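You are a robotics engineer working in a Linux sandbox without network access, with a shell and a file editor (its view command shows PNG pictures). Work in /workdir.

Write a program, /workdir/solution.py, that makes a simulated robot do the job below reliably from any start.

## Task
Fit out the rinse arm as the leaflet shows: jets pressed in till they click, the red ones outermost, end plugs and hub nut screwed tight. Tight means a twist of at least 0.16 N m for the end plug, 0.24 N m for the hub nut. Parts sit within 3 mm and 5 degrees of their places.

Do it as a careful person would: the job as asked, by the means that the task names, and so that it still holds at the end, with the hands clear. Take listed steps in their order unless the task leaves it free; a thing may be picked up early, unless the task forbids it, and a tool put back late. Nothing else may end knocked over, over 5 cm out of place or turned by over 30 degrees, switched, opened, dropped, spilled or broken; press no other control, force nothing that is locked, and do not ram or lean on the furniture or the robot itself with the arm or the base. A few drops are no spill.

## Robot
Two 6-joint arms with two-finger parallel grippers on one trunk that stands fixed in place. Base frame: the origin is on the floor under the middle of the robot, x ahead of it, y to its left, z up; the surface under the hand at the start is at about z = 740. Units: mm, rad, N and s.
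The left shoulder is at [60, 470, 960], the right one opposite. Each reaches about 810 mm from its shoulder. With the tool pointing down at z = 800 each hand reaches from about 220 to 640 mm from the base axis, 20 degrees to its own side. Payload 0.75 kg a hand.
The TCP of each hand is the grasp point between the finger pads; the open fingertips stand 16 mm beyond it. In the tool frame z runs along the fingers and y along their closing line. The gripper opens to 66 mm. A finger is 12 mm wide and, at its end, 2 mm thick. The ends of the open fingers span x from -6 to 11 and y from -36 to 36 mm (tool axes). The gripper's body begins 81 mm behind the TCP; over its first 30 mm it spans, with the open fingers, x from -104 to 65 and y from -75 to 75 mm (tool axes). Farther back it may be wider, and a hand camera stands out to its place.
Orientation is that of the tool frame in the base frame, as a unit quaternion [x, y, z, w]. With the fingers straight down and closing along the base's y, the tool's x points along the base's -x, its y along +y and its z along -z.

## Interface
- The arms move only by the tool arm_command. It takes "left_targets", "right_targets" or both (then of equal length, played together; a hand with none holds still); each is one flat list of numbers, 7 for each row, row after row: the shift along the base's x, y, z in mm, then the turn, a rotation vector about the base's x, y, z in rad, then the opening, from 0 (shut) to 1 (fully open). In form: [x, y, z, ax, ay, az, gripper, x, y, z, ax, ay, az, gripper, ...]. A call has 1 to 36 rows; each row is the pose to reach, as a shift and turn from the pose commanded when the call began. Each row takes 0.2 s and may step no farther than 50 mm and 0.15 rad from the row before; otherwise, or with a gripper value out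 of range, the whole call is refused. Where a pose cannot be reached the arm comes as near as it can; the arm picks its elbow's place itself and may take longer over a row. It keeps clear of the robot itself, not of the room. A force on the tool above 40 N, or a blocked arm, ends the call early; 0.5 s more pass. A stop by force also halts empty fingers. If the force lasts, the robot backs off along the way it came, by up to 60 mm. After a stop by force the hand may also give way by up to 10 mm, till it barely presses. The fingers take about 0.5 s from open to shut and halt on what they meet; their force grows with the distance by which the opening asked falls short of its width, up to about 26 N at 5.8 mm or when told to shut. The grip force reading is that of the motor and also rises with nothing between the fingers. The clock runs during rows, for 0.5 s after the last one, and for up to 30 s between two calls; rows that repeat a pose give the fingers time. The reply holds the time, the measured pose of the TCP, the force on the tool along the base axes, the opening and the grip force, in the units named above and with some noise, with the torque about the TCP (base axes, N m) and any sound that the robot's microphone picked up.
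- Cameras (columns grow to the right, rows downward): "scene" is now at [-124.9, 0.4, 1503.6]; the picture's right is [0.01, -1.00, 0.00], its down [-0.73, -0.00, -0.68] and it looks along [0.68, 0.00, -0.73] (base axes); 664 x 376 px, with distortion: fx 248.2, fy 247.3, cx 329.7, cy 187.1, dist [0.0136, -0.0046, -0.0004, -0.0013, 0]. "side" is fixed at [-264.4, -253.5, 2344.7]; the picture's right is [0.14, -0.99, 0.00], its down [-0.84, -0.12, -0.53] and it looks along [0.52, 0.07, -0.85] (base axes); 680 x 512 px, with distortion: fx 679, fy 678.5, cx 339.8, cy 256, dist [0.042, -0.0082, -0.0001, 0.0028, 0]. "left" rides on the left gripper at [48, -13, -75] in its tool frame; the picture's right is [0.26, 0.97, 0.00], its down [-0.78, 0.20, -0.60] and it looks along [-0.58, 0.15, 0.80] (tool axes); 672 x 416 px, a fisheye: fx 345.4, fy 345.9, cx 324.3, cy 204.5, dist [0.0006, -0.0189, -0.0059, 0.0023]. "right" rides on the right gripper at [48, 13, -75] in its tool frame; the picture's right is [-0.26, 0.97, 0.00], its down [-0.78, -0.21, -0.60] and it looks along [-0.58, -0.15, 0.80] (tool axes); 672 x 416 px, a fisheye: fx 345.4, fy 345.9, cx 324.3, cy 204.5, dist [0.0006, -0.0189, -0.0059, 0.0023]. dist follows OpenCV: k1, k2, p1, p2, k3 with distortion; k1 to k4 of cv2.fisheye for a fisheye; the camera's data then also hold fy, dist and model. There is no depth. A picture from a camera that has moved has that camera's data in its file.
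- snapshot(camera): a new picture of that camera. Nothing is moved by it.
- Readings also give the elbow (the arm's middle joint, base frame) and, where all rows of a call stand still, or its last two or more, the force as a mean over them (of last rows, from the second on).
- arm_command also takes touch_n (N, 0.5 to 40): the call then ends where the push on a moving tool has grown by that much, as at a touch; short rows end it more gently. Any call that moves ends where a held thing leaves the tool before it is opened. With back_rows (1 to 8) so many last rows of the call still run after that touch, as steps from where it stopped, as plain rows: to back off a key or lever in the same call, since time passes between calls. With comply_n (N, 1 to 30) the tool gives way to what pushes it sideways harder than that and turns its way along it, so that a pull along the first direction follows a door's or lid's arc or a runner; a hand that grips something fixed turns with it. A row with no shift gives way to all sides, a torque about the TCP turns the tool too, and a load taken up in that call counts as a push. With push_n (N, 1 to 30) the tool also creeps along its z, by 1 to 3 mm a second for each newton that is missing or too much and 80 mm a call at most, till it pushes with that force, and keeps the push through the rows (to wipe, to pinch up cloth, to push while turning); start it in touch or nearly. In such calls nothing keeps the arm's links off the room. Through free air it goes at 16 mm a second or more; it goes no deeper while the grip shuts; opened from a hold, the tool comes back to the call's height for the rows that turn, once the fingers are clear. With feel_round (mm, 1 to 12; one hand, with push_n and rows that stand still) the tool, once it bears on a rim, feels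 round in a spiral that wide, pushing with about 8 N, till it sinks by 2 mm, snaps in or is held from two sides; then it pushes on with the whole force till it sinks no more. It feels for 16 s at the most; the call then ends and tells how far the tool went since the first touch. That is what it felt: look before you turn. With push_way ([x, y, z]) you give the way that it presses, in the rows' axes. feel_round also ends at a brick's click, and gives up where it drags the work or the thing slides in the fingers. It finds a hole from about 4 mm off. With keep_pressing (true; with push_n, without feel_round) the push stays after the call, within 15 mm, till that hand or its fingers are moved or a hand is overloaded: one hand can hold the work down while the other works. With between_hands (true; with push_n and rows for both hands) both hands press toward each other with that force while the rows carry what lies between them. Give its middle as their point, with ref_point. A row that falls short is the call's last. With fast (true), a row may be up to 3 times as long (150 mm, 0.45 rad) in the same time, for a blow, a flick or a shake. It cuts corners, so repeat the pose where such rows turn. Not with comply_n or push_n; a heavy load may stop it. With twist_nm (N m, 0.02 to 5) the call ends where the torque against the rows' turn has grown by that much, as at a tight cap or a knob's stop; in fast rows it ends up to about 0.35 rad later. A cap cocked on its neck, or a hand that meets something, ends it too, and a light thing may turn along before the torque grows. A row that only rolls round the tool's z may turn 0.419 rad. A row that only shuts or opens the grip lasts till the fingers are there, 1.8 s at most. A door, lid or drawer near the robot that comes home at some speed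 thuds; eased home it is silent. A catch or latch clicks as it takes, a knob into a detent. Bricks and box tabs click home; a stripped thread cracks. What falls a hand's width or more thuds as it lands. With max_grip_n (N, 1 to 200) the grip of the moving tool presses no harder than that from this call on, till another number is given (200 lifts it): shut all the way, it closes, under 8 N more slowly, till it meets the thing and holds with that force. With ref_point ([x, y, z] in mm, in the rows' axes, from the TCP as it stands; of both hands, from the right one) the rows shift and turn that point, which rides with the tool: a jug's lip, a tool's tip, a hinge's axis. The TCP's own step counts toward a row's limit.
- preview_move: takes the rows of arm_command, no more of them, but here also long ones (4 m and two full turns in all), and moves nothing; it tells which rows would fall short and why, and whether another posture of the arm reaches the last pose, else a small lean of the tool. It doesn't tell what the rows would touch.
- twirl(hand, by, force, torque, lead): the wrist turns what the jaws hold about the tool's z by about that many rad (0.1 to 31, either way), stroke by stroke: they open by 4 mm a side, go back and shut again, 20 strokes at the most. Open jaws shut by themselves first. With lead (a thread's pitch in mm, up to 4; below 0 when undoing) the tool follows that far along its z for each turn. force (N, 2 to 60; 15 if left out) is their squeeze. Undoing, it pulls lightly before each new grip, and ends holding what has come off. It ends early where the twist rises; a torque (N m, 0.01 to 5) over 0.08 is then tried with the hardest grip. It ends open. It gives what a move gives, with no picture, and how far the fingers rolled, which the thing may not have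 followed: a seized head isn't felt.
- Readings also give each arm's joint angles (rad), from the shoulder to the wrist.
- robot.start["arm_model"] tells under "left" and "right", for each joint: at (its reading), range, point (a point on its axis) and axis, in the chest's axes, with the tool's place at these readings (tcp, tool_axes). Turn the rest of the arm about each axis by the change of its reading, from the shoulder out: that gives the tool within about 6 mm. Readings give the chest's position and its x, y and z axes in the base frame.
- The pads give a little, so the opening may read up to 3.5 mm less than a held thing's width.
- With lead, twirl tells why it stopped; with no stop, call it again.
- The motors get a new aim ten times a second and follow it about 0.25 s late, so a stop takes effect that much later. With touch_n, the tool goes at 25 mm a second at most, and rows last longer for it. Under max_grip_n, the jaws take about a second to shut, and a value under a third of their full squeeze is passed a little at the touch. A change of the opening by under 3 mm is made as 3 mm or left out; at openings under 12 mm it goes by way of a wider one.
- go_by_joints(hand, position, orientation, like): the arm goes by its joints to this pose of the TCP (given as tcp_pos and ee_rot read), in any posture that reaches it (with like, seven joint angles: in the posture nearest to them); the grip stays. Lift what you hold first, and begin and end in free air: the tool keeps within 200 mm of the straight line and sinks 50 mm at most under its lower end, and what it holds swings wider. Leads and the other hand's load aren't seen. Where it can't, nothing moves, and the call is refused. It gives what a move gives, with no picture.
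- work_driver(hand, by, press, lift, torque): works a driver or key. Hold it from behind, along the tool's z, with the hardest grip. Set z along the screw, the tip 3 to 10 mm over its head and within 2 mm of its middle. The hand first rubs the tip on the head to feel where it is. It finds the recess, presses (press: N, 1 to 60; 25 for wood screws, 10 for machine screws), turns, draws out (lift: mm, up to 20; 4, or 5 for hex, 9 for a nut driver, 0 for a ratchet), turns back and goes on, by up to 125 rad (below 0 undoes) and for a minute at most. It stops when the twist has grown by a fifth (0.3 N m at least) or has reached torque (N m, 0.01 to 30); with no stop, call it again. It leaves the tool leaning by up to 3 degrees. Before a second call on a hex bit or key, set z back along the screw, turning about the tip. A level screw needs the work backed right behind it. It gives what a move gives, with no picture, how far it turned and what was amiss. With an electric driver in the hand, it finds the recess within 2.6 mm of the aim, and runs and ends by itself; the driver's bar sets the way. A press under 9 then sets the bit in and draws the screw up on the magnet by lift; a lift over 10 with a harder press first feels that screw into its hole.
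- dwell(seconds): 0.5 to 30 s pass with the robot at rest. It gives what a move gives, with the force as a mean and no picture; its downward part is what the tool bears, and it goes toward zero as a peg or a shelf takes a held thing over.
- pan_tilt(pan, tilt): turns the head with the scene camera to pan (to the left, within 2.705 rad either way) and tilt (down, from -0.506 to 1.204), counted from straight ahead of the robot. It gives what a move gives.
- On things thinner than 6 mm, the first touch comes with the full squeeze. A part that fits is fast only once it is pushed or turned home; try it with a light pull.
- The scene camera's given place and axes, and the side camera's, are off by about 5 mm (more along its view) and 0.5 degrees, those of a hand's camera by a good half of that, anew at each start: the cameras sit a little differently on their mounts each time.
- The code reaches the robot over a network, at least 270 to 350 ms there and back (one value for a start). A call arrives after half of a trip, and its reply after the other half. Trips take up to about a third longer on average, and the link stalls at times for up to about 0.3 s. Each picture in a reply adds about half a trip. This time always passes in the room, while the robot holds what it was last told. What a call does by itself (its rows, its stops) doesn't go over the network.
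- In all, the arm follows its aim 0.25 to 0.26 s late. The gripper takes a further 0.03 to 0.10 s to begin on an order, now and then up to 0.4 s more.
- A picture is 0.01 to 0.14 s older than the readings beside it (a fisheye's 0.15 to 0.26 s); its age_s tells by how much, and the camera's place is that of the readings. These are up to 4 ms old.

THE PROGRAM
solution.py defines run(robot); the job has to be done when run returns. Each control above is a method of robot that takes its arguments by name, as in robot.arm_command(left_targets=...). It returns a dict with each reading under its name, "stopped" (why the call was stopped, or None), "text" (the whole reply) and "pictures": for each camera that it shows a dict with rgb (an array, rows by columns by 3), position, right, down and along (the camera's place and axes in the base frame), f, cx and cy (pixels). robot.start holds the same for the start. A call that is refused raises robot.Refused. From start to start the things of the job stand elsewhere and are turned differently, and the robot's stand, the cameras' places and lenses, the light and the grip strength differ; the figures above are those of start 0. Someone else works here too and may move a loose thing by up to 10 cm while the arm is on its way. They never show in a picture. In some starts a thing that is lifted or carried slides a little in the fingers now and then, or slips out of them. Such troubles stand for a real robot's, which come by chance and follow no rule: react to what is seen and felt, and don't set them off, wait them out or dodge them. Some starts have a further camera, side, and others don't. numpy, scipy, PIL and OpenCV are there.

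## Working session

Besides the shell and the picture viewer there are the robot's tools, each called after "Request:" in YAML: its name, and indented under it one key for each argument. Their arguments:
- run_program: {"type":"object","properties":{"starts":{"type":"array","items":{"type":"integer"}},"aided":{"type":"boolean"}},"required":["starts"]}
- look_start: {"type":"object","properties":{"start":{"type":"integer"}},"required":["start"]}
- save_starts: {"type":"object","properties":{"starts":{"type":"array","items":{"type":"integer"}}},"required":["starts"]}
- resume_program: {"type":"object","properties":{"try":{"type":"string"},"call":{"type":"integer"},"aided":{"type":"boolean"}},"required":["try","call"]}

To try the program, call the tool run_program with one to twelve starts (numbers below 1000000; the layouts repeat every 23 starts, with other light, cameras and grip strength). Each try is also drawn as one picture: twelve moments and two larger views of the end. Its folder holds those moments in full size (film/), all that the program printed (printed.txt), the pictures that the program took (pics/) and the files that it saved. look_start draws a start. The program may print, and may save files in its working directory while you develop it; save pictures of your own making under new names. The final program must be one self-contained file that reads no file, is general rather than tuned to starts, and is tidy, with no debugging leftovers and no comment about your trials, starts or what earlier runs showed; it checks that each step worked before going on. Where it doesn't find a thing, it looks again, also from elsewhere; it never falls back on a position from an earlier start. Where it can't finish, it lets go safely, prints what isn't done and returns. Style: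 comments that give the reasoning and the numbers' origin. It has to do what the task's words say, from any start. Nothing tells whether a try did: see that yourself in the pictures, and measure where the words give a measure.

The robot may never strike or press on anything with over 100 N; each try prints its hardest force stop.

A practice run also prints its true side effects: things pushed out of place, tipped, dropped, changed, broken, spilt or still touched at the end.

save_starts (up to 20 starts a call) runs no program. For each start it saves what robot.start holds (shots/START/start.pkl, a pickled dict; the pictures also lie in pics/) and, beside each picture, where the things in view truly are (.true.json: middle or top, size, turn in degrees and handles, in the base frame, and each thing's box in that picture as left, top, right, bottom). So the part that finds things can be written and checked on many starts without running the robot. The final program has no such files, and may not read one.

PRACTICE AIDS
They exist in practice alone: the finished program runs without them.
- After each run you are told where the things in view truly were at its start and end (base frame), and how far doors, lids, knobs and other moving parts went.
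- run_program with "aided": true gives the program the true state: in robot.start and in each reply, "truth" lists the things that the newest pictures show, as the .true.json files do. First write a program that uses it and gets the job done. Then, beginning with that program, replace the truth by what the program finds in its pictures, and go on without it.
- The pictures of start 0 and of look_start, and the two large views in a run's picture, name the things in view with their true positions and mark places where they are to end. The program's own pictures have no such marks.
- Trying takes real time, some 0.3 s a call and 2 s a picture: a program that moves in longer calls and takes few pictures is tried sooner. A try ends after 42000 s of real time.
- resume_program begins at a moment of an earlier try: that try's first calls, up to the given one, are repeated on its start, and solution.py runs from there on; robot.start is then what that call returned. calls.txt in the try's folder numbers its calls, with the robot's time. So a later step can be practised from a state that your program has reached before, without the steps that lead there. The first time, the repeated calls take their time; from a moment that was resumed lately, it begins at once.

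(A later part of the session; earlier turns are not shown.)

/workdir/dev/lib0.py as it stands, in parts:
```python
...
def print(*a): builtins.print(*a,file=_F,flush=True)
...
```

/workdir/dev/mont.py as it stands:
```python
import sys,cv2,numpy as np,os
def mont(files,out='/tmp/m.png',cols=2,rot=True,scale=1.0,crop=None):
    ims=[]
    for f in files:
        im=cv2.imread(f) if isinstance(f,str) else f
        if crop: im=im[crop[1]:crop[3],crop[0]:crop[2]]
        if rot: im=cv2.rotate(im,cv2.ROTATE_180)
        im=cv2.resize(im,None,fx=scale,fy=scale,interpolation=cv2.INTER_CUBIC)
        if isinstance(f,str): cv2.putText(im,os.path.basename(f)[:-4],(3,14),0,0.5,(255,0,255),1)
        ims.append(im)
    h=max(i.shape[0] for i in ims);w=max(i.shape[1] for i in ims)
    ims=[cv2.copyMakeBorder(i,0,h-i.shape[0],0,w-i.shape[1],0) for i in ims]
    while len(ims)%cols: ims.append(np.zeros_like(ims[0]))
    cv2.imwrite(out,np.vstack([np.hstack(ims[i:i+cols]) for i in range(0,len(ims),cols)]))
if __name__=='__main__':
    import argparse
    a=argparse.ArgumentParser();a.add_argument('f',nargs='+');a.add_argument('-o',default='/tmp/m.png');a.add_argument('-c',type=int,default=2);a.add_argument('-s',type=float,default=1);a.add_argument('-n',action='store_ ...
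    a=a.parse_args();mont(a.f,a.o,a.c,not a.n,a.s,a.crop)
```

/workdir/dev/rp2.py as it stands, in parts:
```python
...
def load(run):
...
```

```bash
cd /workdir; sed -n 290,530p src/6_job.py; cat dev/rec.py dev/build.sh dev/lg.sh dev/z.py dev/rp2.py
```

```text
        posts, spots = self.posts(), []
        for spot in (430, 0, self.on_bar(0, -BAR_ABOVE_TABLE)[2]) + lattice((20, 0, 0), (0, 20, 0), 6):
            room = (np.linalg.norm(posts[:, :2] - spot[:2], axis=1) - posts[:, 2]).min() - radius
            bare = np.zeros(24, bool)
            for picture, view in self.overviews:
                pixels = picture.project(carry(view, spot + ring(radius + 8, 0)))
                shown = picture.shows(pixels)
                bare[shown] |= picture.table[tuple(pixels[shown, ::-1].astype(int).T)]
            reach = max(np.linalg.norm((spot - at)[:2]) for at in SHOULDER.values())
            if room > 15 and bare.all():
                spots.append((max(reach, 590) - min(room, 60), spot))
        return [spot for _, spot in sorted(spots, key=lambda entry: entry[0])]

    def hand_over(self, part, taker, seat):
        """Have the other arm put a part where the arm that fits it can reach it."""
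        kind, giver = part.shape.kind, "left" if taker == "right" else "right"
        source, plans = self.site(kind, self.where(part), without=part), []
        for spot in self.free_spots(kind.radius)[:12:3]:
            site = self.site(kind, spot, without=part)
            plans.append((Stance(giver, [source, site]), Stance(taker, [site, seat]), spot))
        plans = [plan for plan in plans if max(plan[0].cost, plan[1].cost) < FEASIBLE]
        if kind.stem or not plans:
            raise Trouble(f"the {kind.name} is out of reach")
        give, _, spot = min(plans, key=lambda plan: plan[0].cost + plan[1].cost)
        dbg("hand over", spot, give.cost, _.cost, np.degrees(give.pitch), np.degrees(give.yaws))  #D
        self.use(giver)
        self.pick(part, give.yaws[0], give.pitch)
        return self.set_down(spot, give.yaws[1])

    def fetch(self, kind, y):
        """Pick the nearest part of this kind with the arm that can fit it."""
        side = self.side_for(y)
        part = min(self.find(kind), key=lambda body: np.linalg.norm(self.where(body) - SHOULDER[side]))
        seat = self.seat_site(kind, y)
        stance = Stance(side, [self.site(kind, self.where(part), without=part), seat])
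        if stance.cost > FEASIBLE:
            part = self.hand_over(part, side, seat)
            stance = Stance(side, [self.site(kind, self.where(part), without=part), seat])
        dbg("stance", side, stance.cost, np.degrees(stance.pitch), np.degrees(stance.yaws), self.where(part))  #D
        self.use(side)
        self.pick(part, stance.yaws[0], stance.pitch)

    # -- Fitting --------------------------------------------------------------

    def enter(self, kind, y):
        """Lead the held part into its hole or onto the spindle.  Gives the hand's yaw."""
        arm, way = self.arm, WAYS[kind]
        cost, yaw = self.seat_site(kind, y).best_yaw(arm.side, self.held_pitch())
        if cost > FEASIBLE:
            raise Trouble(f"the {kind.name} has turned in the fingers")
        entered = max(way.mouth - 3.5, (way.mouth + way.rest) / 2)
        self.travel(self.holding_at(self.on_bar(y, way.mouth + 15), yaw))
        # The chamfers take up about 1 mm; after a miss the aim is varied by as much.
        for aside in [0 * UP, *-ring(1.1, 0, 6)[[0, 3, 1, 4, 5, 2]], *ring(2.1, 0, 6)]:
            aside = turn([0, 0, yaw]) @ aside
            self.refit_held(*self.bar_bodies())
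            miss = arm.approach(self.holding_at(self.on_bar(y, way.mouth + 2.5) + aside, yaw),
                                self.held.at[:3, 3], 0.6)
            self.descend(self.on_bar(y, entered - 1) + aside)
            # The soft seal would be stripped from the fingers by a second try.
            if kind is SEAL:
                return yaw
            self.refit_held(*self.bar_bodies(y))
            dbg("   entered?", kind.name.split()[-1], round(np.degrees(self.held_pitch())), turn([0, 0, -yaw]) @ (self.where(self.held) - self.on_bar(y)), self.where(self.held)[2] < self.on_bar(y, entered)[2], miss)  #D
            if self.where(self.held)[2] < self.on_bar(y, entered)[2]:
                arm.move(self.holding_at(self.on_bar(y, way.rest), yaw), pace=4)
                return yaw
            arm.move(self.holding_at(self.on_bar(y, way.mouth + 12), yaw), pace=8)
        raise Trouble(f"the {kind.name} does not go in")

    def insert(self, kind, y):
        """Put the held part on its place, start it in the same grip, and let go."""
        arm, way = self.arm, WAYS[kind]
        yaw, origin = self.enter(kind, y), self.held.at[:3, 3]
        arm.clicked = False
        if way.twist:
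            arm.follow([self.holding_at(self.on_bar(y, way.rest), yaw - angle) for angle in STROKE],
                       push=3, point=origin, hold=3)
        elif kind.stem:
            self.bear_down(self.holding_at(self.on_bar(y), yaw), origin, 20)
        self.release(kind)
        arm.move(raised(arm.tool, 35), pace=10)

    def bear_down(self, tool, point, most):
        """Press ever harder, up to most newtons or till something clicks."""
        for force in range(4, most + 1, 4):
            if not self.arm.clicked:
                self.arm.press(tool, point, np.linspace(force - 3, force, 3))
                dbg("   press", force, carry(self.arm.tool, point) - carry(tool, point), self.arm.force, self.arm.gap)  #D

    def press_home(self, kind, y):
        """Press on the part's top with the fingertips till it is home."""
        arm, way = self.arm, WAYS[kind]
        top = self.on_bar(y, way.home + kind.height)
        stance = Stance(arm.side, [Site(top, way.press_gap, self.posts(without=y))])
        # The fingertips' lower corner is what touches, so that goes over the middle.
        corner = PINCH + (3, 0, 0)
        axes = tool_axes(stance.yaws[0], stance.pitch)
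        tool = pose(top - axes @ corner, axes)
        self.travel(raised(tool, 35))
        height = self.measure(kind, y, way.rest) - way.home
        arm.grip(way.press_gap)
        arm.approach(raised(tool, height + 3), corner, 1)
        arm.move(tool, pace=3)
        self.bear_down(tool, corner, 28)
        arm.relax()
        arm.move(raised(tool, 35), pace=10)
        arm.grip(opening_for(kind))

    def push_fit(self, kind, y):
        """See that a part is home, and that a jet has clicked; press on it till it is so."""
        arm, way = self.arm, WAYS[kind]
        if (not arm.clicked) if kind.stem else way.rest > way.home:
            self.press_home(kind, y)
        if self.measure(kind, y, way.home) > way.home + 1.3:
            self.press_home(kind, y)
            if self.measure(kind, y, way.home) > way.home + 1.3:
                raise Trouble(f"the {kind.name} does not go home")
        if kind.stem and not arm.clicked:
            raise Trouble(f"the {kind.name} did not click")

    def twist(self, y):
        """The torque that the part at this place sets against a clockwise turn."""
        lever = self.arm.tool[:3, 3] - self.on_bar(y)
        return (self.arm.torque + np.cross(lever, self.arm.force) / 1000)[2]

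    def screw(self, kind, y):
        """Turn the part down its thread stroke by stroke, till it resists enough."""
        arm, way = self.arm, WAYS[kind]
        stance = Stance(arm.side, [self.seat_site(kind, y)])
        yaws = stance.yaws[0] - STROKE
        drop = THREAD_PITCH * STROKE[-1] / (2 * np.pi)
        dbg("screw", stance.cost, np.degrees(stance.pitch), np.degrees(yaws[0]))  #D

        def at(height, angle):
            return pinch(self.on_bar(y, height + way.tip), angle, stance.pitch)

        arm.opening = opening_for(kind, 5)
        self.travel(at(way.rest + 30, yaws[-1]))
        height, idle, rises = self.measure(kind, y, way.rest), None, []
        arm.approach(at(height + 1, yaws[-1]), PINCH, 1)
        for _ in range(int((way.rest - way.home) / drop) + 12):
            arm.follow([at(height + 1, angle) for angle in yaws[::-1]])
            height = self.measure(kind, y, height)
            near = height < way.home + 1.3
            if near and idle is None:
                # The joints' friction reads as torque too; open fingers show how much.
                idle = []
                for angle in yaws[1:]:
                    arm.follow([at(height + 1, angle)])
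                    idle.append(self.twist(y))
                dbg("   idle ", np.array(idle))  #D
                continue
            for _ in range(2):
                arm.steer(PINCH, carry(at(height, yaws[0]), PINCH))
            arm.grip(0)
            if not self.holds(kind):
                raise Trouble(f"the fingers missed the {kind.name}")
            tight = False
            if near:
                for angle, friction in zip(yaws[1:], idle):
                    arm.follow([at(height - drop / 2, angle)])
                    rises.append(self.twist(y) - friction)
                    tight = sum(rises[-2:]) / 2 > way.twist + 0.08
                    if tight:
                        break
                dbg("   rises", np.array(rises[(len(rises) - 1) // 12 * 12:]), arm.gap)  #D
                tight = tight or len(rises) >= 24 and np.mean(rises[-24:]) > 1.1 * way.twist
            else:
                arm.follow([at(height - drop / 2, angle) for angle in yaws],
                           push=3 * (height > way.rest - 1), point=PINCH, hold=3)
            self.release(kind)
            height -= drop
            if tight:
                arm.move(raised(arm.tool, 35), pace=10)
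                return
        raise Trouble(f"the {kind.name} does not get tight")

    def stands_in_place(self, kind, y):
        """Look whether such a part is on its place already."""
        self.use(self.side_for(y))
        seat = self.seat_site(kind, y)
        stance = Stance(self.arm.side, [seat])
        self.arm.opening = opening_for(kind)
        self.travel(raised(pinch(seat.place, stance.yaws[0], stance.pitch), 45))
        try:
            self.measure(kind, y, WAYS[kind].rest)
        except Trouble:
            return False
        return True

    def fit(self, kind, y, again):
        if not self.calibrated:
            self.use("right")
        if not (again and self.stands_in_place(kind, y)):
            self.fetch(kind, y)
            self.insert(kind, y)
        (self.screw if WAYS[kind].twist else self.push_fit)(kind, y)
        self.fitted.append(Body(kind.seated, "bar", pose([0, y, WAYS[kind].home])))

    def let_go(self, kind, y):
        """Free the hand after trouble: a part stays in its place or goes on the table."""
        arm = self.arm
        if self.held and self.holds(kind):
            offset = self.where(self.held) - self.on_bar(y)
            if np.hypot(*offset[:2]) > 3 or offset[2] > WAYS[kind].mouth - 2:
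                plans = [(*self.site(kind, spot).best_yaw(arm.side, self.held_pitch()), spot)
                         for spot in self.free_spots(kind.radius + 15)]
                _, yaw, spot = min(plans, key=lambda plan: plan[0])
                self.set_down(spot, yaw)
        arm.relax()
        self.held = None
        arm.grip(max(arm.opening, arm.gap + 10))
        arm.move(raised(arm.tool, 30), pace=12)
        self.loose = []

    def work(self):
        failures = 0
        while self.todo and failures < 6:
            checkpoint(self); dbg("=== STEP", self.todo[0][0].name, self.todo[0][1], self.arm.reply["t"])  #D
            try:
                if failures:
                    self.let_go(*self.todo[0])
                self.fit(*self.todo[0], again=failures > 0)
                self.todo, failures = self.todo[1:], 0
            except Trouble as trouble:
                dbg("!!! TROUBLE", trouble); print("TROUBLE", ncall(), self.todo[0][0].name, str(trouble).split(":")[-1][:50])  #D
                failures += 1
        if self.todo:
            self.let_go(*self.todo[0])
        self.park()


def run(robot):
    robot = Recorder(robot)  #D
    job = Job(robot)
    job.work()
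    print("Not done:", [kind.name for kind, _ in job.todo])
import pickle as _pk, builtins as _b, time as _time
_LOG=[];_F=open('log.txt','w')
def dbg(*a):
    _b.print(*[np.round(x,2) if isinstance(x,(np.ndarray,float)) else x for x in a],file=_F,flush=True)
np.set_printoptions(suppress=True,linewidth=220,precision=2)
def _strip(o):
    o=dict(o)
    if o.get('pictures'): o['pictures']={k:{**v,'rgb':None} for k,v in o['pictures'].items()}
    return o
class Recorder:
    def __init__(s,robot):
        s._r=robot;s.start=robot.start;s.Refused=robot.Refused;_LOG.append(('start',{},_strip(robot.start)));s._f=open('log.pkl','wb');_pk.dump(_LOG[-1],s._f);s.truth={}
        s._note(robot.start)
    def _note(s,o):
        if o.get('truth'): s.truth=o['truth']
    def __getattr__(s,name):
        def f(**k):
            o=getattr(s._r,name)(**k);_LOG.append((name,k,_strip(o)));_pk.dump(_LOG[-1],s._f);s._f.flush();s._note(o)
            for l in o['text'].split('\n'):
                if l and name!='snapshot' and not l.startswith(('t:','left_','right_','chest','head','left joints','right joints','stops so')): dbg('   >>',len(_LOG)-1,l[:200])
            return o
        return f
def ncall(): return len(_LOG)-1
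import copyreg as _cr, io as _io, os as _os
def _kind(n): return next(k for k in KINDS if k.name==n)
class _P(_pk.Pickler):
    def persistent_id(s,o):
        if isinstance(o,Recorder): return ('robot',)
        if isinstance(o,dict) and 'rgb' in o: return ('none',)
        if isinstance(o,Kind): return ('kind',o.name)
        if isinstance(o,type) and globals().get(o.__name__) is o and o.__module__==__name__: return ('class',o.__name__)
        if isinstance(o,Shape) and o.kind is not None:
            for n in('seated','whole'):
                if getattr(o.kind,n) is o: return ('shape',o.kind.name,n)
def checkpoint(obj):
    import copy
    o=copy.copy(obj);o.overviews=[]
    for p,v in obj.overviews:
        p=copy.copy(p);p.rgb=p.colours=p.likenesses=None;o.overviews.append((p,v))
    _P(open(f'c{ncall():03d}.pkl','wb'),4).dump(o);dbg('CHECKPOINT',ncall())
def revive(data,robot):
    class U(_pk.Unpickler):
        def persistent_load(s,p): return None if p[0]=='none' else robot if p[0]=='robot' else _kind(p[1]) if p[0]=='kind' else globals()[p[1]] if p[0]=='class' else getattr(_kind(p[1]),p[2])
    return U(_io.BytesIO(data)).load()
def true_near(job,name,near):
    r=job.arm.robot;c=[t for t in (r.truth or []) if name.split()[-1] in t['name'] and 'rack' not in t['name']]
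    if not c: return ''
    t=min(c,key=lambda t:np.hypot(t['centre'][0]-near[0],t['centre'][1]-near[1]));return f"T{np.round(np.subtract(t['centre'],near),0)} {t.get('tilt','')}"
def show(job,pic,bodies,name,*notes):
    E=job.estimate;b=bodies[0]
    _pk.dump((E.state,E.covariance,E.anchor,pic.side,pic.joints,[(b.frame,b.at,b.shape.kind and b.shape.kind.name,b.shape.kind and b.shape is b.shape.kind.whole) for b in bodies]),open(f's{ncall():03d}.pkl','wb'))
    if name=='survey': return dbg(ncall(),name,pic.side,[x.shape.kind.name[:5] for x in bodies if x.frame=='table'])
    k=b.shape.kind;t=''
    if k:
        w=(job.arm.tool if b.frame=='tool' else E.frame(b.frame))@b.at
        t=f"{np.round(b.at[:3,3],1)} lean{np.round(np.degrees(w[:2,2]),1)} "+true_near(job,k.name,carry(w,[0,0,(k.height-(8 if k.stem else 0))/2]))
    dbg(ncall(),name,t,'sup',' '.join(f'{x.support:.2f}/{x.seen:.0f}' for x in bodies[:2]),*notes)
#!/bin/bash
# usage: build.sh [extra.py]   (dev build with recorder)   |   build.sh final
cd /workdir
if [ "$1" = final ]; then cat src/[1-9]_*.py | grep -v '#D$' > solution.py
else cat src/[1-9]_*.py dev/rec.py "$@" > solution.py; fi
python -m py_compile solution.py
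#!/bin/bash
# lg.sh RUN [from-regex] [n]
f=$(ls -d /workdir/runs/$1*/ | head -1)log.txt
sed -e 's/  */ /g' -e 's/\[ /[/g' -e 's/ \]/]/g' -e 's/seek \[0. 0. 0.\] //' -e 's/; the commanded pose is.*//' $f | grep -v 'survey\|CHECKP' | if [ -n "$2" ]; then grep -m1 -A${3:-40} -- "$2"; else cat; fi | cut -c1-150
# z.py RUN [-f] [-n] i...   crops (or full pictures with -f), overlay unless -n
from rp2 import *
d,L=load(sys.argv[1]);out=[];full='-f' in sys.argv;bare='-n' in sys.argv
for i in [int(a) for a in sys.argv[2:] if a[0]!='-']:
    E,pic,B=state(d,L,i);c=pic.project(carry(E.views(pic)[B[0].frame]@B[0].at,[0,0,6.]))
    im=overlay(E,pic,[] if bare else B,.8 if full else 2,None if full else (*c,190,170));out.append((255*(im/255)**.8).astype(np.uint8))
mont(out,cols=min(len(out),(2 if len(out)<5 else 3) if full else 4),rot=False)
from rp import *
def load(run):
    d=sorted(glob.glob(f'/workdir/runs/{run}*'))[0];L=[];f=open(d+'/log.pkl','rb')
    while True:
        try:L.append(pickle.load(f))
        except EOFError:break
    files=sorted((p for p in glob.glob(d+'/pics/*.png') if not os.path.basename(p).startswith('000_')),key=lambda p:int(os.path.basename(p).split('_')[0]));k=0
    for n,kw,o in L:
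        if n=='snapshot': o['file']=files[k] if k<len(files) else None;k+=1
    return d,L
def rgb(o): return cv2.imread(o['file'])[...,::-1]
def kind_of(n): return next(k for k in KINDS if k.name==n)
def state(d,L,i):
    st,cov,an,side,q,B=pickle.load(open(f'{d}/s{i:03d}.pkl','rb'));E=Estimate();E.state,E.covariance,E.anchor,E.bar_known=st,cov,an,True
    j=i
    while side+'_finger_gap' not in L[j][2]:j-=1
    B=[Body((kind_of(k).whole if w else kind_of(k).seated) if k else bar_shape(()),f,at) for f,at,k,w in B]
    return E,Picture({**L[i][2]['pictures'][side],'rgb':rgb(L[i][2])},side,q,L[j][2][side+'_finger_gap']),B
```

```bash
cd /workdir/dev; ./lg.sh 026_start4 "STEP blue jet" 120 | tail -n 90; cat rp.py; head -60 ../truths.txt
```

```text
 press 16 [-0.43 -0.61 1.1] [-1.8 0.4 19.4] 16.2
 >> 598 heard: snap
 press 20 [-0.47 -0.5 0.04] [3.1 2.8 21.3] 16.2
602 bar [-0.4 -95.2 0.4] lean[0.1 -0.] T[0. -3. 3.] 0 sup 0.90/243 0.86/933 moved [-0.38 -0.17 0.39]
=== STEP blue jet 55 1207.5
stance right 0.79 42.0 [83.32 -14.25] [450.72 -31.11 752.98]
605 table [-132.9 117.5 15.9] lean[0. 0.] T[1. -3. 3.] 0 sup 0.98/182 moved [0.02 -0.06 -0.1]
607 table [-133. 117. 15.7] lean[0. 0.] T[1. -2. 3.] 0 sup 0.97/225 moved [-0.05 -0.47 -0.22]
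 approach [0.41 0.05 -0.63]
611 table [-132.8 116.9 16.] lean[0. 0.] T[1. -2. 2.] 0 sup 0.96/269 moved [0.18 -0.14 0.37]
 gap 16.6
615 held [7.8 -0.1 18.8] lean[-1.4 -1.1] T[0. -2. 3.] 1 sup 0.94/214 moved [-0.09 -0.15 0.02]
617 held [8. -0.2 18.8] lean[1.4 -0.7] T[-0. -2. 3.] 2 sup 0.95/216 0.94/1065 moved [0.19 -0.02 -0.03]
625 held [8. -0.2 18.8] lean[0.5 0.7] T[-0. -3. 3.] 1 sup 0.67/224 0.91/1165 moved [0.02 -0.01 0.02]
 entered? jet 42 [0.26 -0.28 1.05] True [-0.49 -0.34 -1.12]
 press 4 [0.39 0.14 0.57] [4.4 3.1 10.2] 16.2
 press 8 [-0.15 -0.23 0.14] [1.4 -1. 13.1] 16.2
 >> 629 heard: snap
 press 12 [0.46 -0.47 -0.82] [1.7 -2.9 16.] 16.2
633 bar [0.3 54.6 -0.2] lean[0.1 -0.2] T[-0. -3. 3.] 0 sup 0.95/232 0.84/687 moved [0.34 -0.41 -0.2]
=== STEP blue jet 95 1270.3
stance right 0.59 38.0 [90.24 13.56] [424.72 55.62 753.26]
636 table [-158.3 202.8 15.8] lean[0. 0.] T[1. -2. 2.] 0 sup 1.00/185 moved [-0.05 -1.42 -0.23]
638 table [-158.5 202.7 15.8] lean[0. 0.] T[1. -2. 2.] 0 sup 0.96/219 moved [-0.2 -0.1 0.03]
 approach [-0.45 0.78 -1.53]
645 table [-157.5 203.3 16.] lean[0. 0.] T[1. -2. 2.] 0 sup 0.94/271 moved [1.07 0.59 0.22]
 gap 16.2
649 held [6.5 0. 18.9] lean[-0.4 -1.5] T[1. -1. 3.] 0 sup 0.91/203 moved [-0.55 0.01 0.53]
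651 held [8.8 -0. 22.6] lean[1. -0.1] T[0. -3. 2.] 2 sup 0.97/216 0.94/1065 moved [2.32 -0.03 3.74]
663 held [9.1 0.1 22.4] lean[1.2 1.2] T[0. -3. 3.] 1 sup 0.74/216 0.90/886 moved [0.25 0.07 -0.24]
 entered? jet 39 [-0.3 -0.23 2.18] True [-0.05 0.42 -2.91]
 press 4 [-0.15 -0.32 1.02] [-0.4 -0.3 7.9] 16.2
 press 8 [-0.07 -0.33 0.93] [-2.3 -2.8 11.6] 16.2
 press 12 [-0.12 -0.36 0.71] [-0.1 -1. 16.1] 16.2
 >> 668 heard: snap
 press 16 [0.23 0.01 -0.02] [4.1 3.2 18.] 16.2
672 bar [0.2 95. -0.2] lean[0.5 0.1] T[-0. -3. 3.] 0 sup 0.99/222 0.86/663 moved [0.25 -0.02 -0.23]
=== STEP red jet -135 1348.4
stance right 0.11 22.0 [-29.13 29.62] [499.52 -385.59 753.41]
675 table [-84.5 -237.2 16.] lean[0. 0.] T[-2. -3. 2.] 0 sup 1.00/187 moved [1.98 0.13 -0.03]
677 table [-84.6 -237.1 16.1] lean[0. 0.] T[-2. -3. 2.] 0 sup 0.99/220 moved [-0.14 0.1 0.11]
 approach [-0.39 -0.5 -0.8]
683 table [-84.8 -237. 16.1] lean[0. 0.] T[-2. -3. 2.] 0 sup 0.92/277 moved [-0.13 0.09 -0.02]
 gap 16.6
687 held [6.5 0. 18.4] lean[-0.2 -0.3] T[-2. -3. 2.] 0 sup 0.94/215 moved [0.26 0.04 -0.58]
689 held [6.6 0.1 18.2] lean[-0.4 0.1] T[-0. -3. 2.] 0 sup 0.94/215 0.90/768 moved [0.11 0.01 -0.18]
697 held [6.7 0.1 18.3] lean[0.3 0.3] T[-0. -3. 2.] 0 sup 0.97/216 0.91/612 moved [0.05 0.02 0.1]
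 entered? jet 23 [1.14 -0.46 7.87] False [0.33 0.29 0.27]
699 held [6.6 0.1 18.2] lean[-0.5 -0.1] T[-1. -3. 2.] 0 sup 0.93/219 0.84/734 moved [-0.07 0. -0.09]
708 held [6.6 0.1 18.4] lean[0.8 0.3] T[-0. -3. 2.] 1 sup 0.81/220 0.84/549 moved [-0.01 -0.01 0.12]
 entered? jet 22 [-0.96 0.1 1.77] True [-0.27 -0.22 -0.13]
 press 4 [-0.17 -0.41 1.16] [-6.2 -1. 8.9] 16.6
 press 8 [-0.07 -0.52 0.96] [-0.2 0.4 14.5] 16.6
 >> 712 heard: snap
 press 12 [-0.53 -0.31 0.18] [1.3 1.4 12.7] 16.6
716 bar [-0.1 -135.2 -0.2] lean[-0.2 0.3] T[-1. -3. 3.] 0 sup 0.98/242 0.90/747 moved [-0.09 -0.16 -0.21]
=== STEP red jet 135 1426.5
stance right 0.93 42.0 [81.9 16.13] [437.96 11.98 753.48]
719 table [-149.2 143.9 16.] lean[0. 0.] T[151. -51. 21.] 0 sup 0.31/109 moved [-3.63 -16.93 -0.02]
!!! TROUBLE the red jet is not where it was thought to be
=== STEP red jet 135 1435.1
724 bar [-0.1 134.4 -1.1] lean[-0.1 -0.3] T[1. -43. 4.] 0 sup 0.16/154 0.91/440 moved [-0.11 -0.56 -1.63]
 spot end plug [553.06 -265.24 753.56] 0.29 77 True 0
 spot red jet [268.64 -91.38 753.56] 0.54 87 False 0
 spot red jet [265.81 -95.59 753.59] 0.47 77 False 0
 spot red jet [264.73 -74.3 753.61] 0.47 64 False 0
 spot red jet [605.99 -309.52 753.68] 0.89 46 True 0
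!!! TROUBLE no red jet is to be seen
=== STEP red jet 135 1555.6
769 bar [-0.4 135.1 -1.] lean[-0.5 -0.1] T[2. -43. 4.] 0 sup 0.13/161 0.92/474 moved [-0.39 0.14 -1.55]
 spot red jet [268.61 -91.92 753.77] 0.51 87 False 0
 spot red jet [265.67 -96.07 753.81] 0.33 78 False 0
 spot red jet [264.99 -73.7 753.81] 0.56 64 False 0
 spot red jet [606.06 -309.95 753.86] 0.86 46 True 0
!!! TROUBLE no red jet is to be seen
=== STEP red jet 135 1681.2
814 bar [-0.5 135.9 -1.1] lean[-0.5 -0.1] T[2. -44. 4.] 0 sup 0.14/166 0.90/491 moved [-0.46 0.87 -1.57]
 spot end plug [552.65 -240.2 753.92] 0.4 75 True 0
 spot red jet [268.56 -91.94 753.92] 0.5 88 False 0
 spot red jet [265.58 -96.52 753.96] 0.45 77 False 0
 spot red jet [265.63 -74.7 753.93] 0.48 64 False 0
!!! TROUBLE no red jet is to be seen
=== STEP red jet 135 1806.8
859 bar [0.8 135. 3.4] lean[0.1 0.] T[1. -43. -1.] 0 sup 0.09/227 0.96/533 moved [0.81 -0.05 2.86]
 spot red jet [269.23 -91.45 754.] 0.57 87 False 0
 spot red jet [265.45 -95.95 754.04] 0.36 78 False 0
 spot red jet [264.89 -74.18 754.02] 0.55 65 False 0
!!! TROUBLE no red jet is to be seen
=== STEP red jet 135 1932.0
904 bar [-0.3 135. -1.2] lean[-0.4 -0.] T[2. -43. 4.] 0 sup 0.11/164 0.91/478 moved [-0.31 0.05 -1.65]
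import sys,glob,pickle,os
exec(''.join(open(f).read() for f in sorted(glob.glob('/workdir/src/[1-9]_*.py'))))
sys.path.insert(0,'/workdir/dev')
from mont import mont
np.set_printoptions(suppress=True,linewidth=220,precision=2)
def overlay(E,pic,bodies,s=1,crop=None,solids=False):
    im=cv2.resize(np.clip(pic.rgb[...,::-1],0,255).astype(np.uint8),None,fx=s,fy=s,interpolation=cv2.INTER_CUBIC);fr=E.views(pic)
    for b,e in zip(bodies,E.visible_edges(pic,bodies)):
        for p in pic.project(carry(fr[b.frame]@b.at,e[:,:3])):
            cv2.circle(im,(int(((p[0]+.5)*s-.5)*16),int(((p[1]+.5)*s-.5)*16)),14 if s>1.5 else 9,(255,0,255),-1,cv2.LINE_AA,4)
    if solids:
        yy,xx=np.mgrid[:416:2,:672:2];back=inverse(fr['tool']);m=pic.fingers.hides(back[:3,3],carry(back,pic.rays(np.stack([xx,yy],-1).reshape(-1,2))*300)).reshape(xx.shape)
        m=cv2.resize(m.astype(np.uint8),im.shape[1::-1]);cv2.drawContours(im,cv2.findContours(m,cv2.RETR_LIST,cv2.CHAIN_APPROX_NONE)[0],-1,(0,255,255),1)
    if crop is not None:
        x,y,w,h=crop;x=int(np.clip(x-w/2,0,672-w));y=int(np.clip(y-h/2,0,416-h));im=im[int(y*s):int((y+h)*s),int(x*s):int((x+w)*s)]
    return im
== 0 [349.5, 44.5, 1002.1] [348.0, -230.9, 1050.6] [-0.0, -0.0, 960.0] [0.005, 0.82] [1.0, 0.0004, 0.0]
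    bearing bush [490.0, 129.0, 750.0] [25.0, 25.0, 20.0] -87.0 [740.0, 760.0]
    blue fan jet [384.0, -60.0, 760.0] [18.0, 18.0, 25.0] -88.0 [748.0, 773.0]
    blue fan jet [388.0, -150.0, 760.0] [18.0, 18.0, 25.0] -88.0 [748.0, 773.0]
    blue fan jet [396.0, -284.0, 760.0] [18.0, 18.0, 25.0] -93.0 [748.0, 773.0]
    blue fan jet [398.0, -239.0, 760.0] [18.0, 18.0, 25.0] -93.0 [748.0, 773.0]
    end plug [382.0, -5.0, 759.0] [28.0, 28.0, 22.0] -88.0 [748.0, 770.0]
    end plug [391.0, -384.0, 759.0] [28.0, 28.0, 22.0] -93.0 [748.0, 770.0]
    hub cover [687.0, -425.0, 744.0] [50.0, 50.0, 8.0] -95.0 [740.0, 748.0]
    hub nut [599.0, -435.0, 747.0] [32.0, 32.0, 15.0] -127.0 [740.0, 755.0]
    hub seal [687.0, 166.0, 744.0] [44.0, 44.0, 9.0] -125.0 [740.0, 749.0]
    left jet rack [385.0, -75.0, 748.0] [200.0, 50.0, 16.0] -88.0 [740.0, 756.0]
    red drive jet [386.0, -105.0, 760.0] [18.0, 18.0, 25.0] -88.0 [748.0, 773.0]
    red drive jet [394.0, -329.0, 760.0] [18.0, 18.0, 25.0] -93.0 [748.0, 773.0]
    right jet rack [395.0, -314.0, 748.0] [200.0, 50.0, 16.0] -93.0 [740.0, 756.0]
    rinse arm [585.0, -150.0, 785.0] [420.0, 54.0, 62.0] -90.0 [754.0, 816.0]
== 1 [339.8, 94.6, 967.6] [339.1, -244.4, 1090.3] [-0.0, -0.1, 960.1] [-0.38, 0.785] [1.0, 0.0004, 0.0]
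    bearing bush [556.0, 140.0, 750.0] [25.0, 25.0, 20.0] -81.0 [740.0, 760.0]
    blue fan jet [403.0, -145.0, 760.0] [18.0, 18.0, 25.0] -109.0 [748.0, 773.0]
    blue fan jet [412.0, -264.0, 760.0] [18.0, 18.0, 25.0] -66.0 [748.0, 773.0]
    blue fan jet [431.0, -305.0, 760.0] [18.0, 18.0, 25.0] -66.0 [748.0, 773.0]
    blue fan jet [432.0, -59.0, 760.0] [18.0, 18.0, 25.0] -109.0 [748.0, 773.0]
    end plug [449.0, -7.0, 759.0] [28.0, 28.0, 22.0] -109.0 [748.0, 770.0]
    end plug [472.0, -396.0, 759.0] [28.0, 28.0, 22.0] -66.0 [748.0, 770.0]
    hub cover [686.0, -492.0, 744.0] [50.0, 50.0, 8.0] -103.0 [740.0, 748.0]
    hub nut [514.0, -485.0, 747.0] [32.0, 32.0, 15.0] -126.0 [740.0, 755.0]
    hub seal [651.0, 155.0, 744.0] [44.0, 44.0, 9.0] -73.0 [740.0, 749.0]
    left jet rack [427.0, -74.0, 748.0] [200.0, 50.0, 16.0] -109.0 [740.0, 756.0]
    red drive jet [417.0, -102.0, 760.0] [18.0, 18.0, 25.0] -109.0 [748.0, 773.0]
    red drive jet [449.0, -346.0, 760.0] [18.0, 18.0, 25.0] -66.0 [748.0, 773.0]
    right jet rack [443.0, -332.0, 748.0] [200.0, 50.0, 16.0] -66.0 [740.0, 756.0]
    rinse arm [585.0, -150.0, 785.0] [420.0, 54.0, 62.0] -90.0 [754.0, 816.0]
== 2 [263.9, 118.7, 1079.1] [269.7, -102.8, 1082.3] [0.0, 0.0, 959.9] [-0.086, 0.916] [1.0, 0.0, 0.0]
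    bearing bush [533.0, 206.0, 750.0] [25.0, 25.0, 20.0] -106.0 [740.0, 760.0]
    blue fan jet [416.0, -301.0, 760.0] [18.0, 18.0, 25.0] -95.0 [748.0, 773.0]
    blue fan jet [420.0, -257.0, 760.0] [18.0, 18.0, 25.0] -95.0 [748.0, 773.0]
    blue fan jet [431.0, 60.0, 760.0] [18.0, 18.0, 25.0] -79.0 [748.0, 773.0]
    blue fan jet [449.0, -28.0, 760.0] [18.0, 18.0, 25.0] -79.0 [748.0, 773.0]
    end plug [406.0, -401.0, 759.0] [28.0, 28.0, 22.0] -95.0 [748.0, 770.0]
    end plug [420.0, 114.0, 759.0] [28.0, 28.0, 22.0] -79.0 [748.0, 770.0]
    hub cover [664.0, -420.0, 744.0] [50.0, 50.0, 8.0] -59.0 [740.0, 748.0]
    hub nut [494.0, -395.0, 747.0] [32.0, 32.0, 15.0] -56.0 [740.0, 755.0]
    hub seal [626.0, 136.0, 744.0] [44.0, 44.0, 9.0] -61.0 [740.0, 749.0]
    left jet rack [434.0, 45.0, 748.0] [200.0, 50.0, 16.0] -79.0 [740.0, 756.0]
    red drive jet [411.0, -346.0, 760.0] [18.0, 18.0, 25.0] -95.0 [748.0, 773.0]
    red drive jet [440.0, 16.0, 760.0] [18.0, 18.0, 25.0] -79.0 [748.0, 773.0]
    right jet rack [413.0, -331.0, 748.0] [200.0, 50.0, 16.0] -95.0 [740.0, 756.0]
== 3 [333.7, 114.0, 1035.8] [364.9, -201.5, 1016.1] [0.1, -0.1, 960.1] [-0.374, 0.946] [1.0, 0.0, 0.0]
    bearing bush [476.0, 101.0, 750.0] [25.0, 25.0, 20.0] -57.0 [740.0, 760.0]
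    blue fan jet [318.0, -142.0, 760.0] [18.0, 18.0, 25.0] -78.0 [748.0, 773.0]
    blue fan jet [328.0, -186.0, 760.0] [18.0, 18.0, 25.0] -78.0 [748.0, 773.0]
    blue fan jet [408.0, -32.0, 760.0] [18.0, 18.0, 25.0] -90.0 [748.0, 773.0]
    blue fan jet [408.0, 58.0, 760.0] [18.0, 18.0, 25.0] -90.0 [748.0, 773.0]
    end plug [348.0, -284.0, 759.0] [28.0, 28.0, 22.0] -78.0 [748.0, 770.0]
    end plug [408.0, 113.0, 759.0] [28.0, 28.0, 22.0] -90.0 [748.0, 770.0]
    hub cover [695.0, -463.0, 744.0] [50.0, 50.0, 8.0] -66.0 [740.0, 748.0]
    hub nut [474.0, -397.0, 747.0] [32.0, 32.0, 15.0] -71.0 [740.0, 755.0]
    hub seal [560.0, 155.0, 744.0] [44.0, 44.0, 9.0] -123.0 [740.0, 749.0]
    left jet rack [408.0, 43.0, 748.0] [200.0, 50.0, 16.0] -90.0 [740.0, 756.0]
    red drive jet [337.0, -230.0, 760.0] [18.0, 18.0, 25.0] -78.0 [748.0, 773.0]
```

View /tmp/m.png

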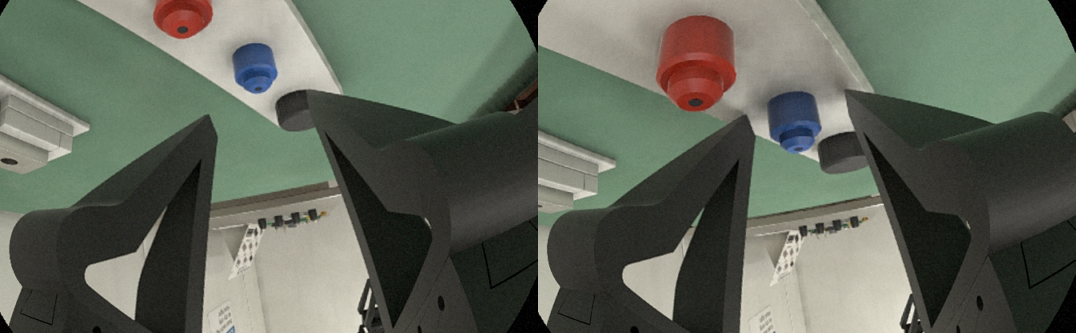

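```bash
cd /workdir/dev; ls ../runs/026_start4 | grep -v '^[sc][0-9]' ; cat > t10.py <<'E'
from rp2 import *
d,L=load('026_start4')
for i in range(630,656):
    n,k,o=L[i]
    t=[(x['name'][:8],x['centre'],x.get('tilt')) for x in (o.get('truth') or []) if ('red' in x['name'] or 'left jet rack' in x['name'])]
    print(i,n,o.get('t'),o.get('right_finger_gap'),o.get('right_tcp_pos'),o.get('right_force'),[l for l in o['text'].split('\n') if 'heard' in l], t if n=='snapshot' else '')
E
python t10.py; tail -5 ../runs/026_start4/printed.txt
```

```text
calls.txt
film
film.png
log.pkl
log.txt
pics
printed.txt
solution.py
630 arm_command 1265.8 16.2 [580.9, -102.5, 789.3] [11.1, 11.9, -1.8] [] 
631 arm_command 1267.6 27.4 [580.5, -101.7, 789.8] [3.1, 3.3, -2.2] [] 
632 arm_command 1270.3 27.4 [579.8, -101.8, 824.7] [3.7, 4.8, -4.8] [] 
633 snapshot None None None None [] [('red driv', [439.0, 9.0, 760.0], 0), ('red driv', [499.0, -388.0, 760.0], 0), ('left jet', [430.0, 38.0, 748.0], 0)]
634 arm_command 1278.7 35.3 [429.7, 44.8, 857.2] [0.9, -0.8, 2.7] [] 
635 arm_command 1280.6 35.3 [431.1, 25.3, 837.7] [11.9, 10.1, -4.9] [] 
636 snapshot None None None None [] [('red driv', [439.0, 9.0, 760.0], 0), ('red driv', [499.0, -388.0, 760.0], 0), ('left jet', [430.0, 38.0, 748.0], 0)]
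637 arm_command 1283.5 35.3 [430.9, 34.6, 805.0] [-7.3, -7.8, 3.7] [] 
638 snapshot None None None None [] [('red driv', [439.0, 9.0, 760.0], 0), ('red driv', [499.0, -388.0, 760.0], 0), ('left jet', [430.0, 38.0, 748.0], 0)]
639 arm_command 1286.6 35.3 [430.5, 42.8, 785.2] [-6.6, -8.2, 3.4] [] 
640 arm_command 1288.3 35.3 [432.4, 45.3, 781.6] [-1.0, -1.2, 3.4] [] 
641 arm_command 1290.0 35.3 [431.7, 45.1, 780.0] [-1.0, -1.1, 3.1] [] 
642 arm_command 1291.5 35.3 [429.5, 43.9, 777.6] [-4.5, -4.2, 2.6] [] 
643 arm_command 1293.1 35.3 [429.6, 43.8, 777.3] [-5.0, -5.1, 3.0] [] 
644 arm_command 1294.7 35.6 [430.4, 44.5, 776.6] [-1.6, -3.5, 4.6] [] 
645 snapshot None None None None [] [('red driv', [439.0, 10.0, 760.0], 0), ('red driv', [499.0, -388.0, 760.0], 0), ('left jet', [431.0, 39.0, 748.0], 0)]
646 arm_command 1297.1 16.2 [430.9, 44.6, 776.9] [-3.1, -3.7, 3.0] [] 
647 arm_command 1299.5 16.2 [431.5, 43.3, 789.6] [0.4, 2.4, -5.1] [] 
648 arm_command 1301.9 16.2 [430.8, 43.3, 837.1] [3.0, 2.3, -6.0] [] 
649 snapshot None None None None [] [('red driv', [268.0, -90.0, 749.0], 90), ('red driv', [499.0, -388.0, 760.0], 0), ('left jet', [431.0, 40.0, 748.0], 0)]
650 arm_command 1309.3 16.2 [581.4, -62.8, 813.6] [0.9, 0.0, 3.3] [] 
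651 snapshot None None None None [] [('red driv', [268.0, -90.0, 749.0], 90), ('red driv', [499.0, -388.0, 760.0], 0), ('left jet', [431.0, 40.0, 748.0], 0)]
652 arm_command 1312.0 16.2 [581.2, -64.3, 811.6] [14.1, 13.0, -4.7] [] 
653 arm_command 1313.8 16.2 [581.1, -63.8, 812.0] [11.3, 10.8, -4.4] [] 
654 arm_command 1315.7 16.2 [581.9, -62.7, 813.1] [-1.8, -0.8, -0.3] [] 
655 arm_command 1317.7 16.2 [583.1, -62.4, 813.1] [3.0, 2.0, 3.3] [] 
TROUBLE 808 red jet no red jet is to be seen
TROUBLE 853 red jet no red jet is to be seen
TROUBLE 898 red jet no red jet is to be seen
TROUBLE 943 red jet no red jet is to be seen
Not done: ['red jet', 'end plug', 'end plug']
```

```bash
cd /workdir; cat > solution.py <<'E'
import numpy as np
def run(robot):
    def tr(o): return [(x['centre'],x.get('tilt')) for x in (o.get('truth') or []) if ('red' in x['name'] or 'left jet rack' in x['name']) and x['centre'][1]>-200]
    for g in (32,28.5,25,21.5,18,0):
        o=robot.arm_command(right_targets=[0,0,0,0,0,0,g/66]*3)
        s=robot.snapshot(camera='right')
        print(g,o['right_finger_gap'],o['right_finger_force'],o['right_tcp_pos'],tr(s))
    for i in range(3):
        o=robot.arm_command(right_targets=[0,0,2,0,0,0,0,0,0,4,0,0,0,0,0,0,6,0,0,0,0])
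        s=robot.snapshot(camera='right')
        print('up',o['right_finger_gap'],o['right_tcp_pos'],tr(s))
E
```

```text
(no output)
```

Request:
resume_program:
  try: "026_start4"
  call: 645
  aided: true

```text
start 4: the program ran to its end; ended at 1315 s after 18 calls; force stops 0; side effects: ra jet is still touched; picture: runs/027_start4/film.png
truly, at the start (base frame, mm): bearing bush middle [523.0, 175.0, 750.0], turned -105.0 degrees; hub seal middle [671.0, 170.0, 744.0], turned -94.0 degrees; hub cover middle [673.0, -482.0, 744.0], turned -55.0 degrees; red drive jet middle [439.0, 9.0, 760.0], turned -74.0 degrees; blue fan jet middle [426.0, 52.0, 760.0], turned -74.0 degrees; blue fan jet middle [452.0, -34.0, 760.0], turned -74.0 degrees; blue fan jet middle [501.0, -343.0, 760.0], turned -93.0 degrees; blue fan jet middle [503.0, -298.0, 760.0], turned -93.0 degrees; red drive jet middle [498.0, -388.0, 760.0], turned -93.0 degrees; end plug middle [411.0, 105.0, 759.0], turned -74.0 degrees; end plug middle [496.0, -443.0, 759.0], turned -93.0 degrees; hub nut middle [580.0, -428.0, 747.0], turned -63.0 degrees; left jet rack middle [430.0, 38.0, 748.0], turned -74.0 degrees; rinse arm middle [585.0, -150.0, 785.0], turned -90.0 degrees; right jet rack middle [499.0, -373.0, 748.0], turned -93.0 degrees
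truly, at the end (base frame, mm): bearing bush middle [584.0, -151.0, 785.0], turned -132.0 degrees; hub seal middle [584.0, -151.0, 788.0], turned -119.0 degrees; hub cover middle [584.0, -150.0, 799.0], turned -18.0 degrees; red drive jet middle [438.0, 8.0, 760.0], turned -74.0 degrees; blue fan jet middle [424.0, 50.0, 761.0], turned -76.0 degrees; blue fan jet middle [584.0, -96.0, 779.0], turned -172.0 degrees; blue fan jet middle [584.0, -206.0, 779.0], turned -109.0 degrees; blue fan jet middle [584.0, -246.0, 779.0], turned -48.0 degrees; red drive jet middle [499.0, -388.0, 760.0], turned -93.0 degrees; end plug middle [410.0, 103.0, 759.0], turned -73.0 degrees; end plug middle [496.0, -443.0, 759.0], turned -93.0 degrees; hub nut middle [584.0, -151.0, 810.0], turned -54.0 degrees; left jet rack middle [429.0, 36.0, 748.0], turned -74.0 degrees; rinse arm middle [584.0, -151.0, 785.0], turned -90.0 degrees; leaflet middle [798.0, -139.0, 873.0], turned -86.0 degrees; right jet rack middle [500.0, -373.0, 748.0], turned -93.0 degrees
32 32.8 0.7 [430.0, 44.7, 776.7] [([440.0, 10.0, 760.0], 0), ([432.0, 39.0, 748.0], 0)]
28.5 28.8 0.5 [429.8, 44.9, 776.7] [([441.0, 10.0, 760.0], 0), ([434.0, 39.0, 748.0], 0)]
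25 24.8 0.5 [430.2, 44.8, 776.7] [([442.0, 10.0, 760.0], 0), ([434.0, 39.0, 748.0], 0)]
21.5 22.0 0.5 [430.7, 44.6, 776.7] [([441.0, 10.0, 760.0], 0), ([433.0, 38.0, 748.0], 0)]
18 18.0 0.5 [430.9, 44.6, 776.4] [([440.0, 10.0, 760.0], 0), ([432.0, 38.0, 748.0], 0)]
0 16.2 31.7 [431.1, 44.7, 776.5] [([440.0, 10.0, 760.0], 0), ([431.0, 39.0, 748.0], 0)]
up 16.2 [431.1, 44.7, 776.5] [([440.0, 10.0, 760.0], 0), ([431.0, 39.0, 748.0], 0)]
up 16.2 [430.4, 43.5, 776.8] [([440.0, 9.0, 760.0], 0), ([431.0, 38.0, 748.0], 0)]
up 16.2 [429.0, 41.6, 776.9] [([438.0, 8.0, 760.0], 0), ([429.0, 36.0, 748.0], 0)]
```

```bash
cd /workdir/dev; cat > t11.py <<'E'
from rp2 import *
d,L=load('026_start4')
calls=[L[i][1] for i in (646,647,648)]
open('/workdir/solution.py','w').write('''
CALLS=%r
def run(robot):
    def tr(o): return [(x['centre'],x.get('tilt')) for x in (o.get('truth') or []) if ('red' in x['name'] or 'left jet rack' in x['name']) and x['centre'][1]>-200]
    for k in CALLS:
        o=robot.arm_command(**k)
        s=robot.snapshot(camera='right')
        print(o['right_finger_gap'],o['right_finger_force'],o['right_tcp_pos'],tr(s))
'''%calls)
for k in calls: print({a:(np.round(np.reshape(b,(-1,7)),2) if 'targ' in a else b) for a,b in k.items()})
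E
python t11.py
```

```text
{'right_targets': array([[0., 0., 0., 0., 0., 0., 0.],
       [0., 0., 0., 0., 0., 0., 0.],
       [0., 0., 0., 0., 0., 0., 0.]]), 'max_grip_n': 200}
{'right_targets': array([[ 4.28,  4.3 , 23.58,  0.02, -0.02, -0.  ,  0.  ],
       [ 4.53,  4.  , 26.76,  0.03, -0.02, -0.  ,  0.  ],
       [ 4.7 ,  3.72, 30.55,  0.03, -0.02,  0.  ,  0.  ],
       [ 4.84,  3.5 , 33.72,  0.03, -0.02,  0.  ,  0.  ],
       [ 4.9 ,  3.4 , 35.05,  0.03, -0.02,  0.01,  0.  ],
       [ 4.9 ,  3.4 , 35.05,  0.03, -0.02,  0.01,  0.  ],
       [ 4.9 ,  3.4 , 35.05,  0.03, -0.02,  0.01,  0.  ]])}
{'right_targets': array([[-3.34, -2.94,  0.39, -0.01,  0.01,  0.01,  0.  ],
       [-4.99, -2.23, 12.27, -0.01,  0.01,  0.01,  0.  ],
       [-3.7 ,  0.19, 30.92, -0.  ,  0.  ,  0.01,  0.  ],
       [-4.14, -0.08, 42.85, -0.  ,  0.  ,  0.01,  0.  ],
       [-4.33, -0.19, 47.85, -0.  ,  0.  ,  0.01,  0.  ],
       [-4.33, -0.19, 47.85, -0.  ,  0.  ,  0.01,  0.  ],
       [-4.33, -0.19, 47.85, -0.  ,  0.  ,  0.01,  0.  ]])}
```

Request:
resume_program:
  try: "026_start4"
  call: 645
  aided: true

```text
start 4: the program ran to its end; ended at 1304 s after 6 calls; force stops 0; side effects: ra jet is still touched; picture: runs/028_start4/film.png
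truly, at the start (base frame, mm): bearing bush middle [523.0, 175.0, 750.0], turned -105.0 degrees; hub seal middle [671.0, 170.0, 744.0], turned -94.0 degrees; hub cover middle [673.0, -482.0, 744.0], turned -55.0 degrees; red drive jet middle [439.0, 9.0, 760.0], turned -74.0 degrees; blue fan jet middle [426.0, 52.0, 760.0], turned -74.0 degrees; blue fan jet middle [452.0, -34.0, 760.0], turned -74.0 degrees; blue fan jet middle [501.0, -343.0, 760.0], turned -93.0 degrees; blue fan jet middle [503.0, -298.0, 760.0], turned -93.0 degrees; red drive jet middle [498.0, -388.0, 760.0], turned -93.0 degrees; end plug middle [411.0, 105.0, 759.0], turned -74.0 degrees; end plug middle [496.0, -443.0, 759.0], turned -93.0 degrees; hub nut middle [580.0, -428.0, 747.0], turned -63.0 degrees; left jet rack middle [430.0, 38.0, 748.0], turned -74.0 degrees; rinse arm middle [585.0, -150.0, 785.0], turned -90.0 degrees; right jet rack middle [499.0, -373.0, 748.0], turned -93.0 degrees
truly, at the end (base frame, mm): hub cover middle [584.0, -150.0, 799.0], turned -18.0 degrees; red drive jet middle [438.0, 10.0, 760.0], turned -69.0 degrees; blue fan jet middle [426.0, 53.0, 821.0], turned -75.0 degrees; blue fan jet middle [584.0, -96.0, 779.0], turned -172.0 degrees; red drive jet middle [499.0, -388.0, 760.0], turned -93.0 degrees; end plug middle [409.0, 106.0, 759.0], turned -68.0 degrees; end plug middle [496.0, -443.0, 759.0], turned -93.0 degrees; hub nut middle [584.0, -151.0, 810.0], turned -54.0 degrees; left jet rack middle [430.0, 40.0, 748.0], turned -74.0 degrees; rinse arm middle [584.0, -151.0, 785.0], turned -90.0 degrees; leaflet middle [798.0, -139.0, 873.0], turned -86.0 degrees; right jet rack middle [500.0, -373.0, 748.0], turned -93.0 degrees
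16.2 31.6 [430.8, 44.5, 776.8] [([437.0, 10.0, 760.0], 0), ([429.0, 39.0, 748.0], 0)]
16.2 31.1 [433.1, 44.7, 793.6] [([438.0, 10.0, 760.0], 0), ([430.0, 40.0, 748.0], 0)]
16.2 32.2 [430.3, 43.8, 837.0] [([438.0, 10.0, 760.0], 0), ([430.0, 40.0, 748.0], 0)]
```

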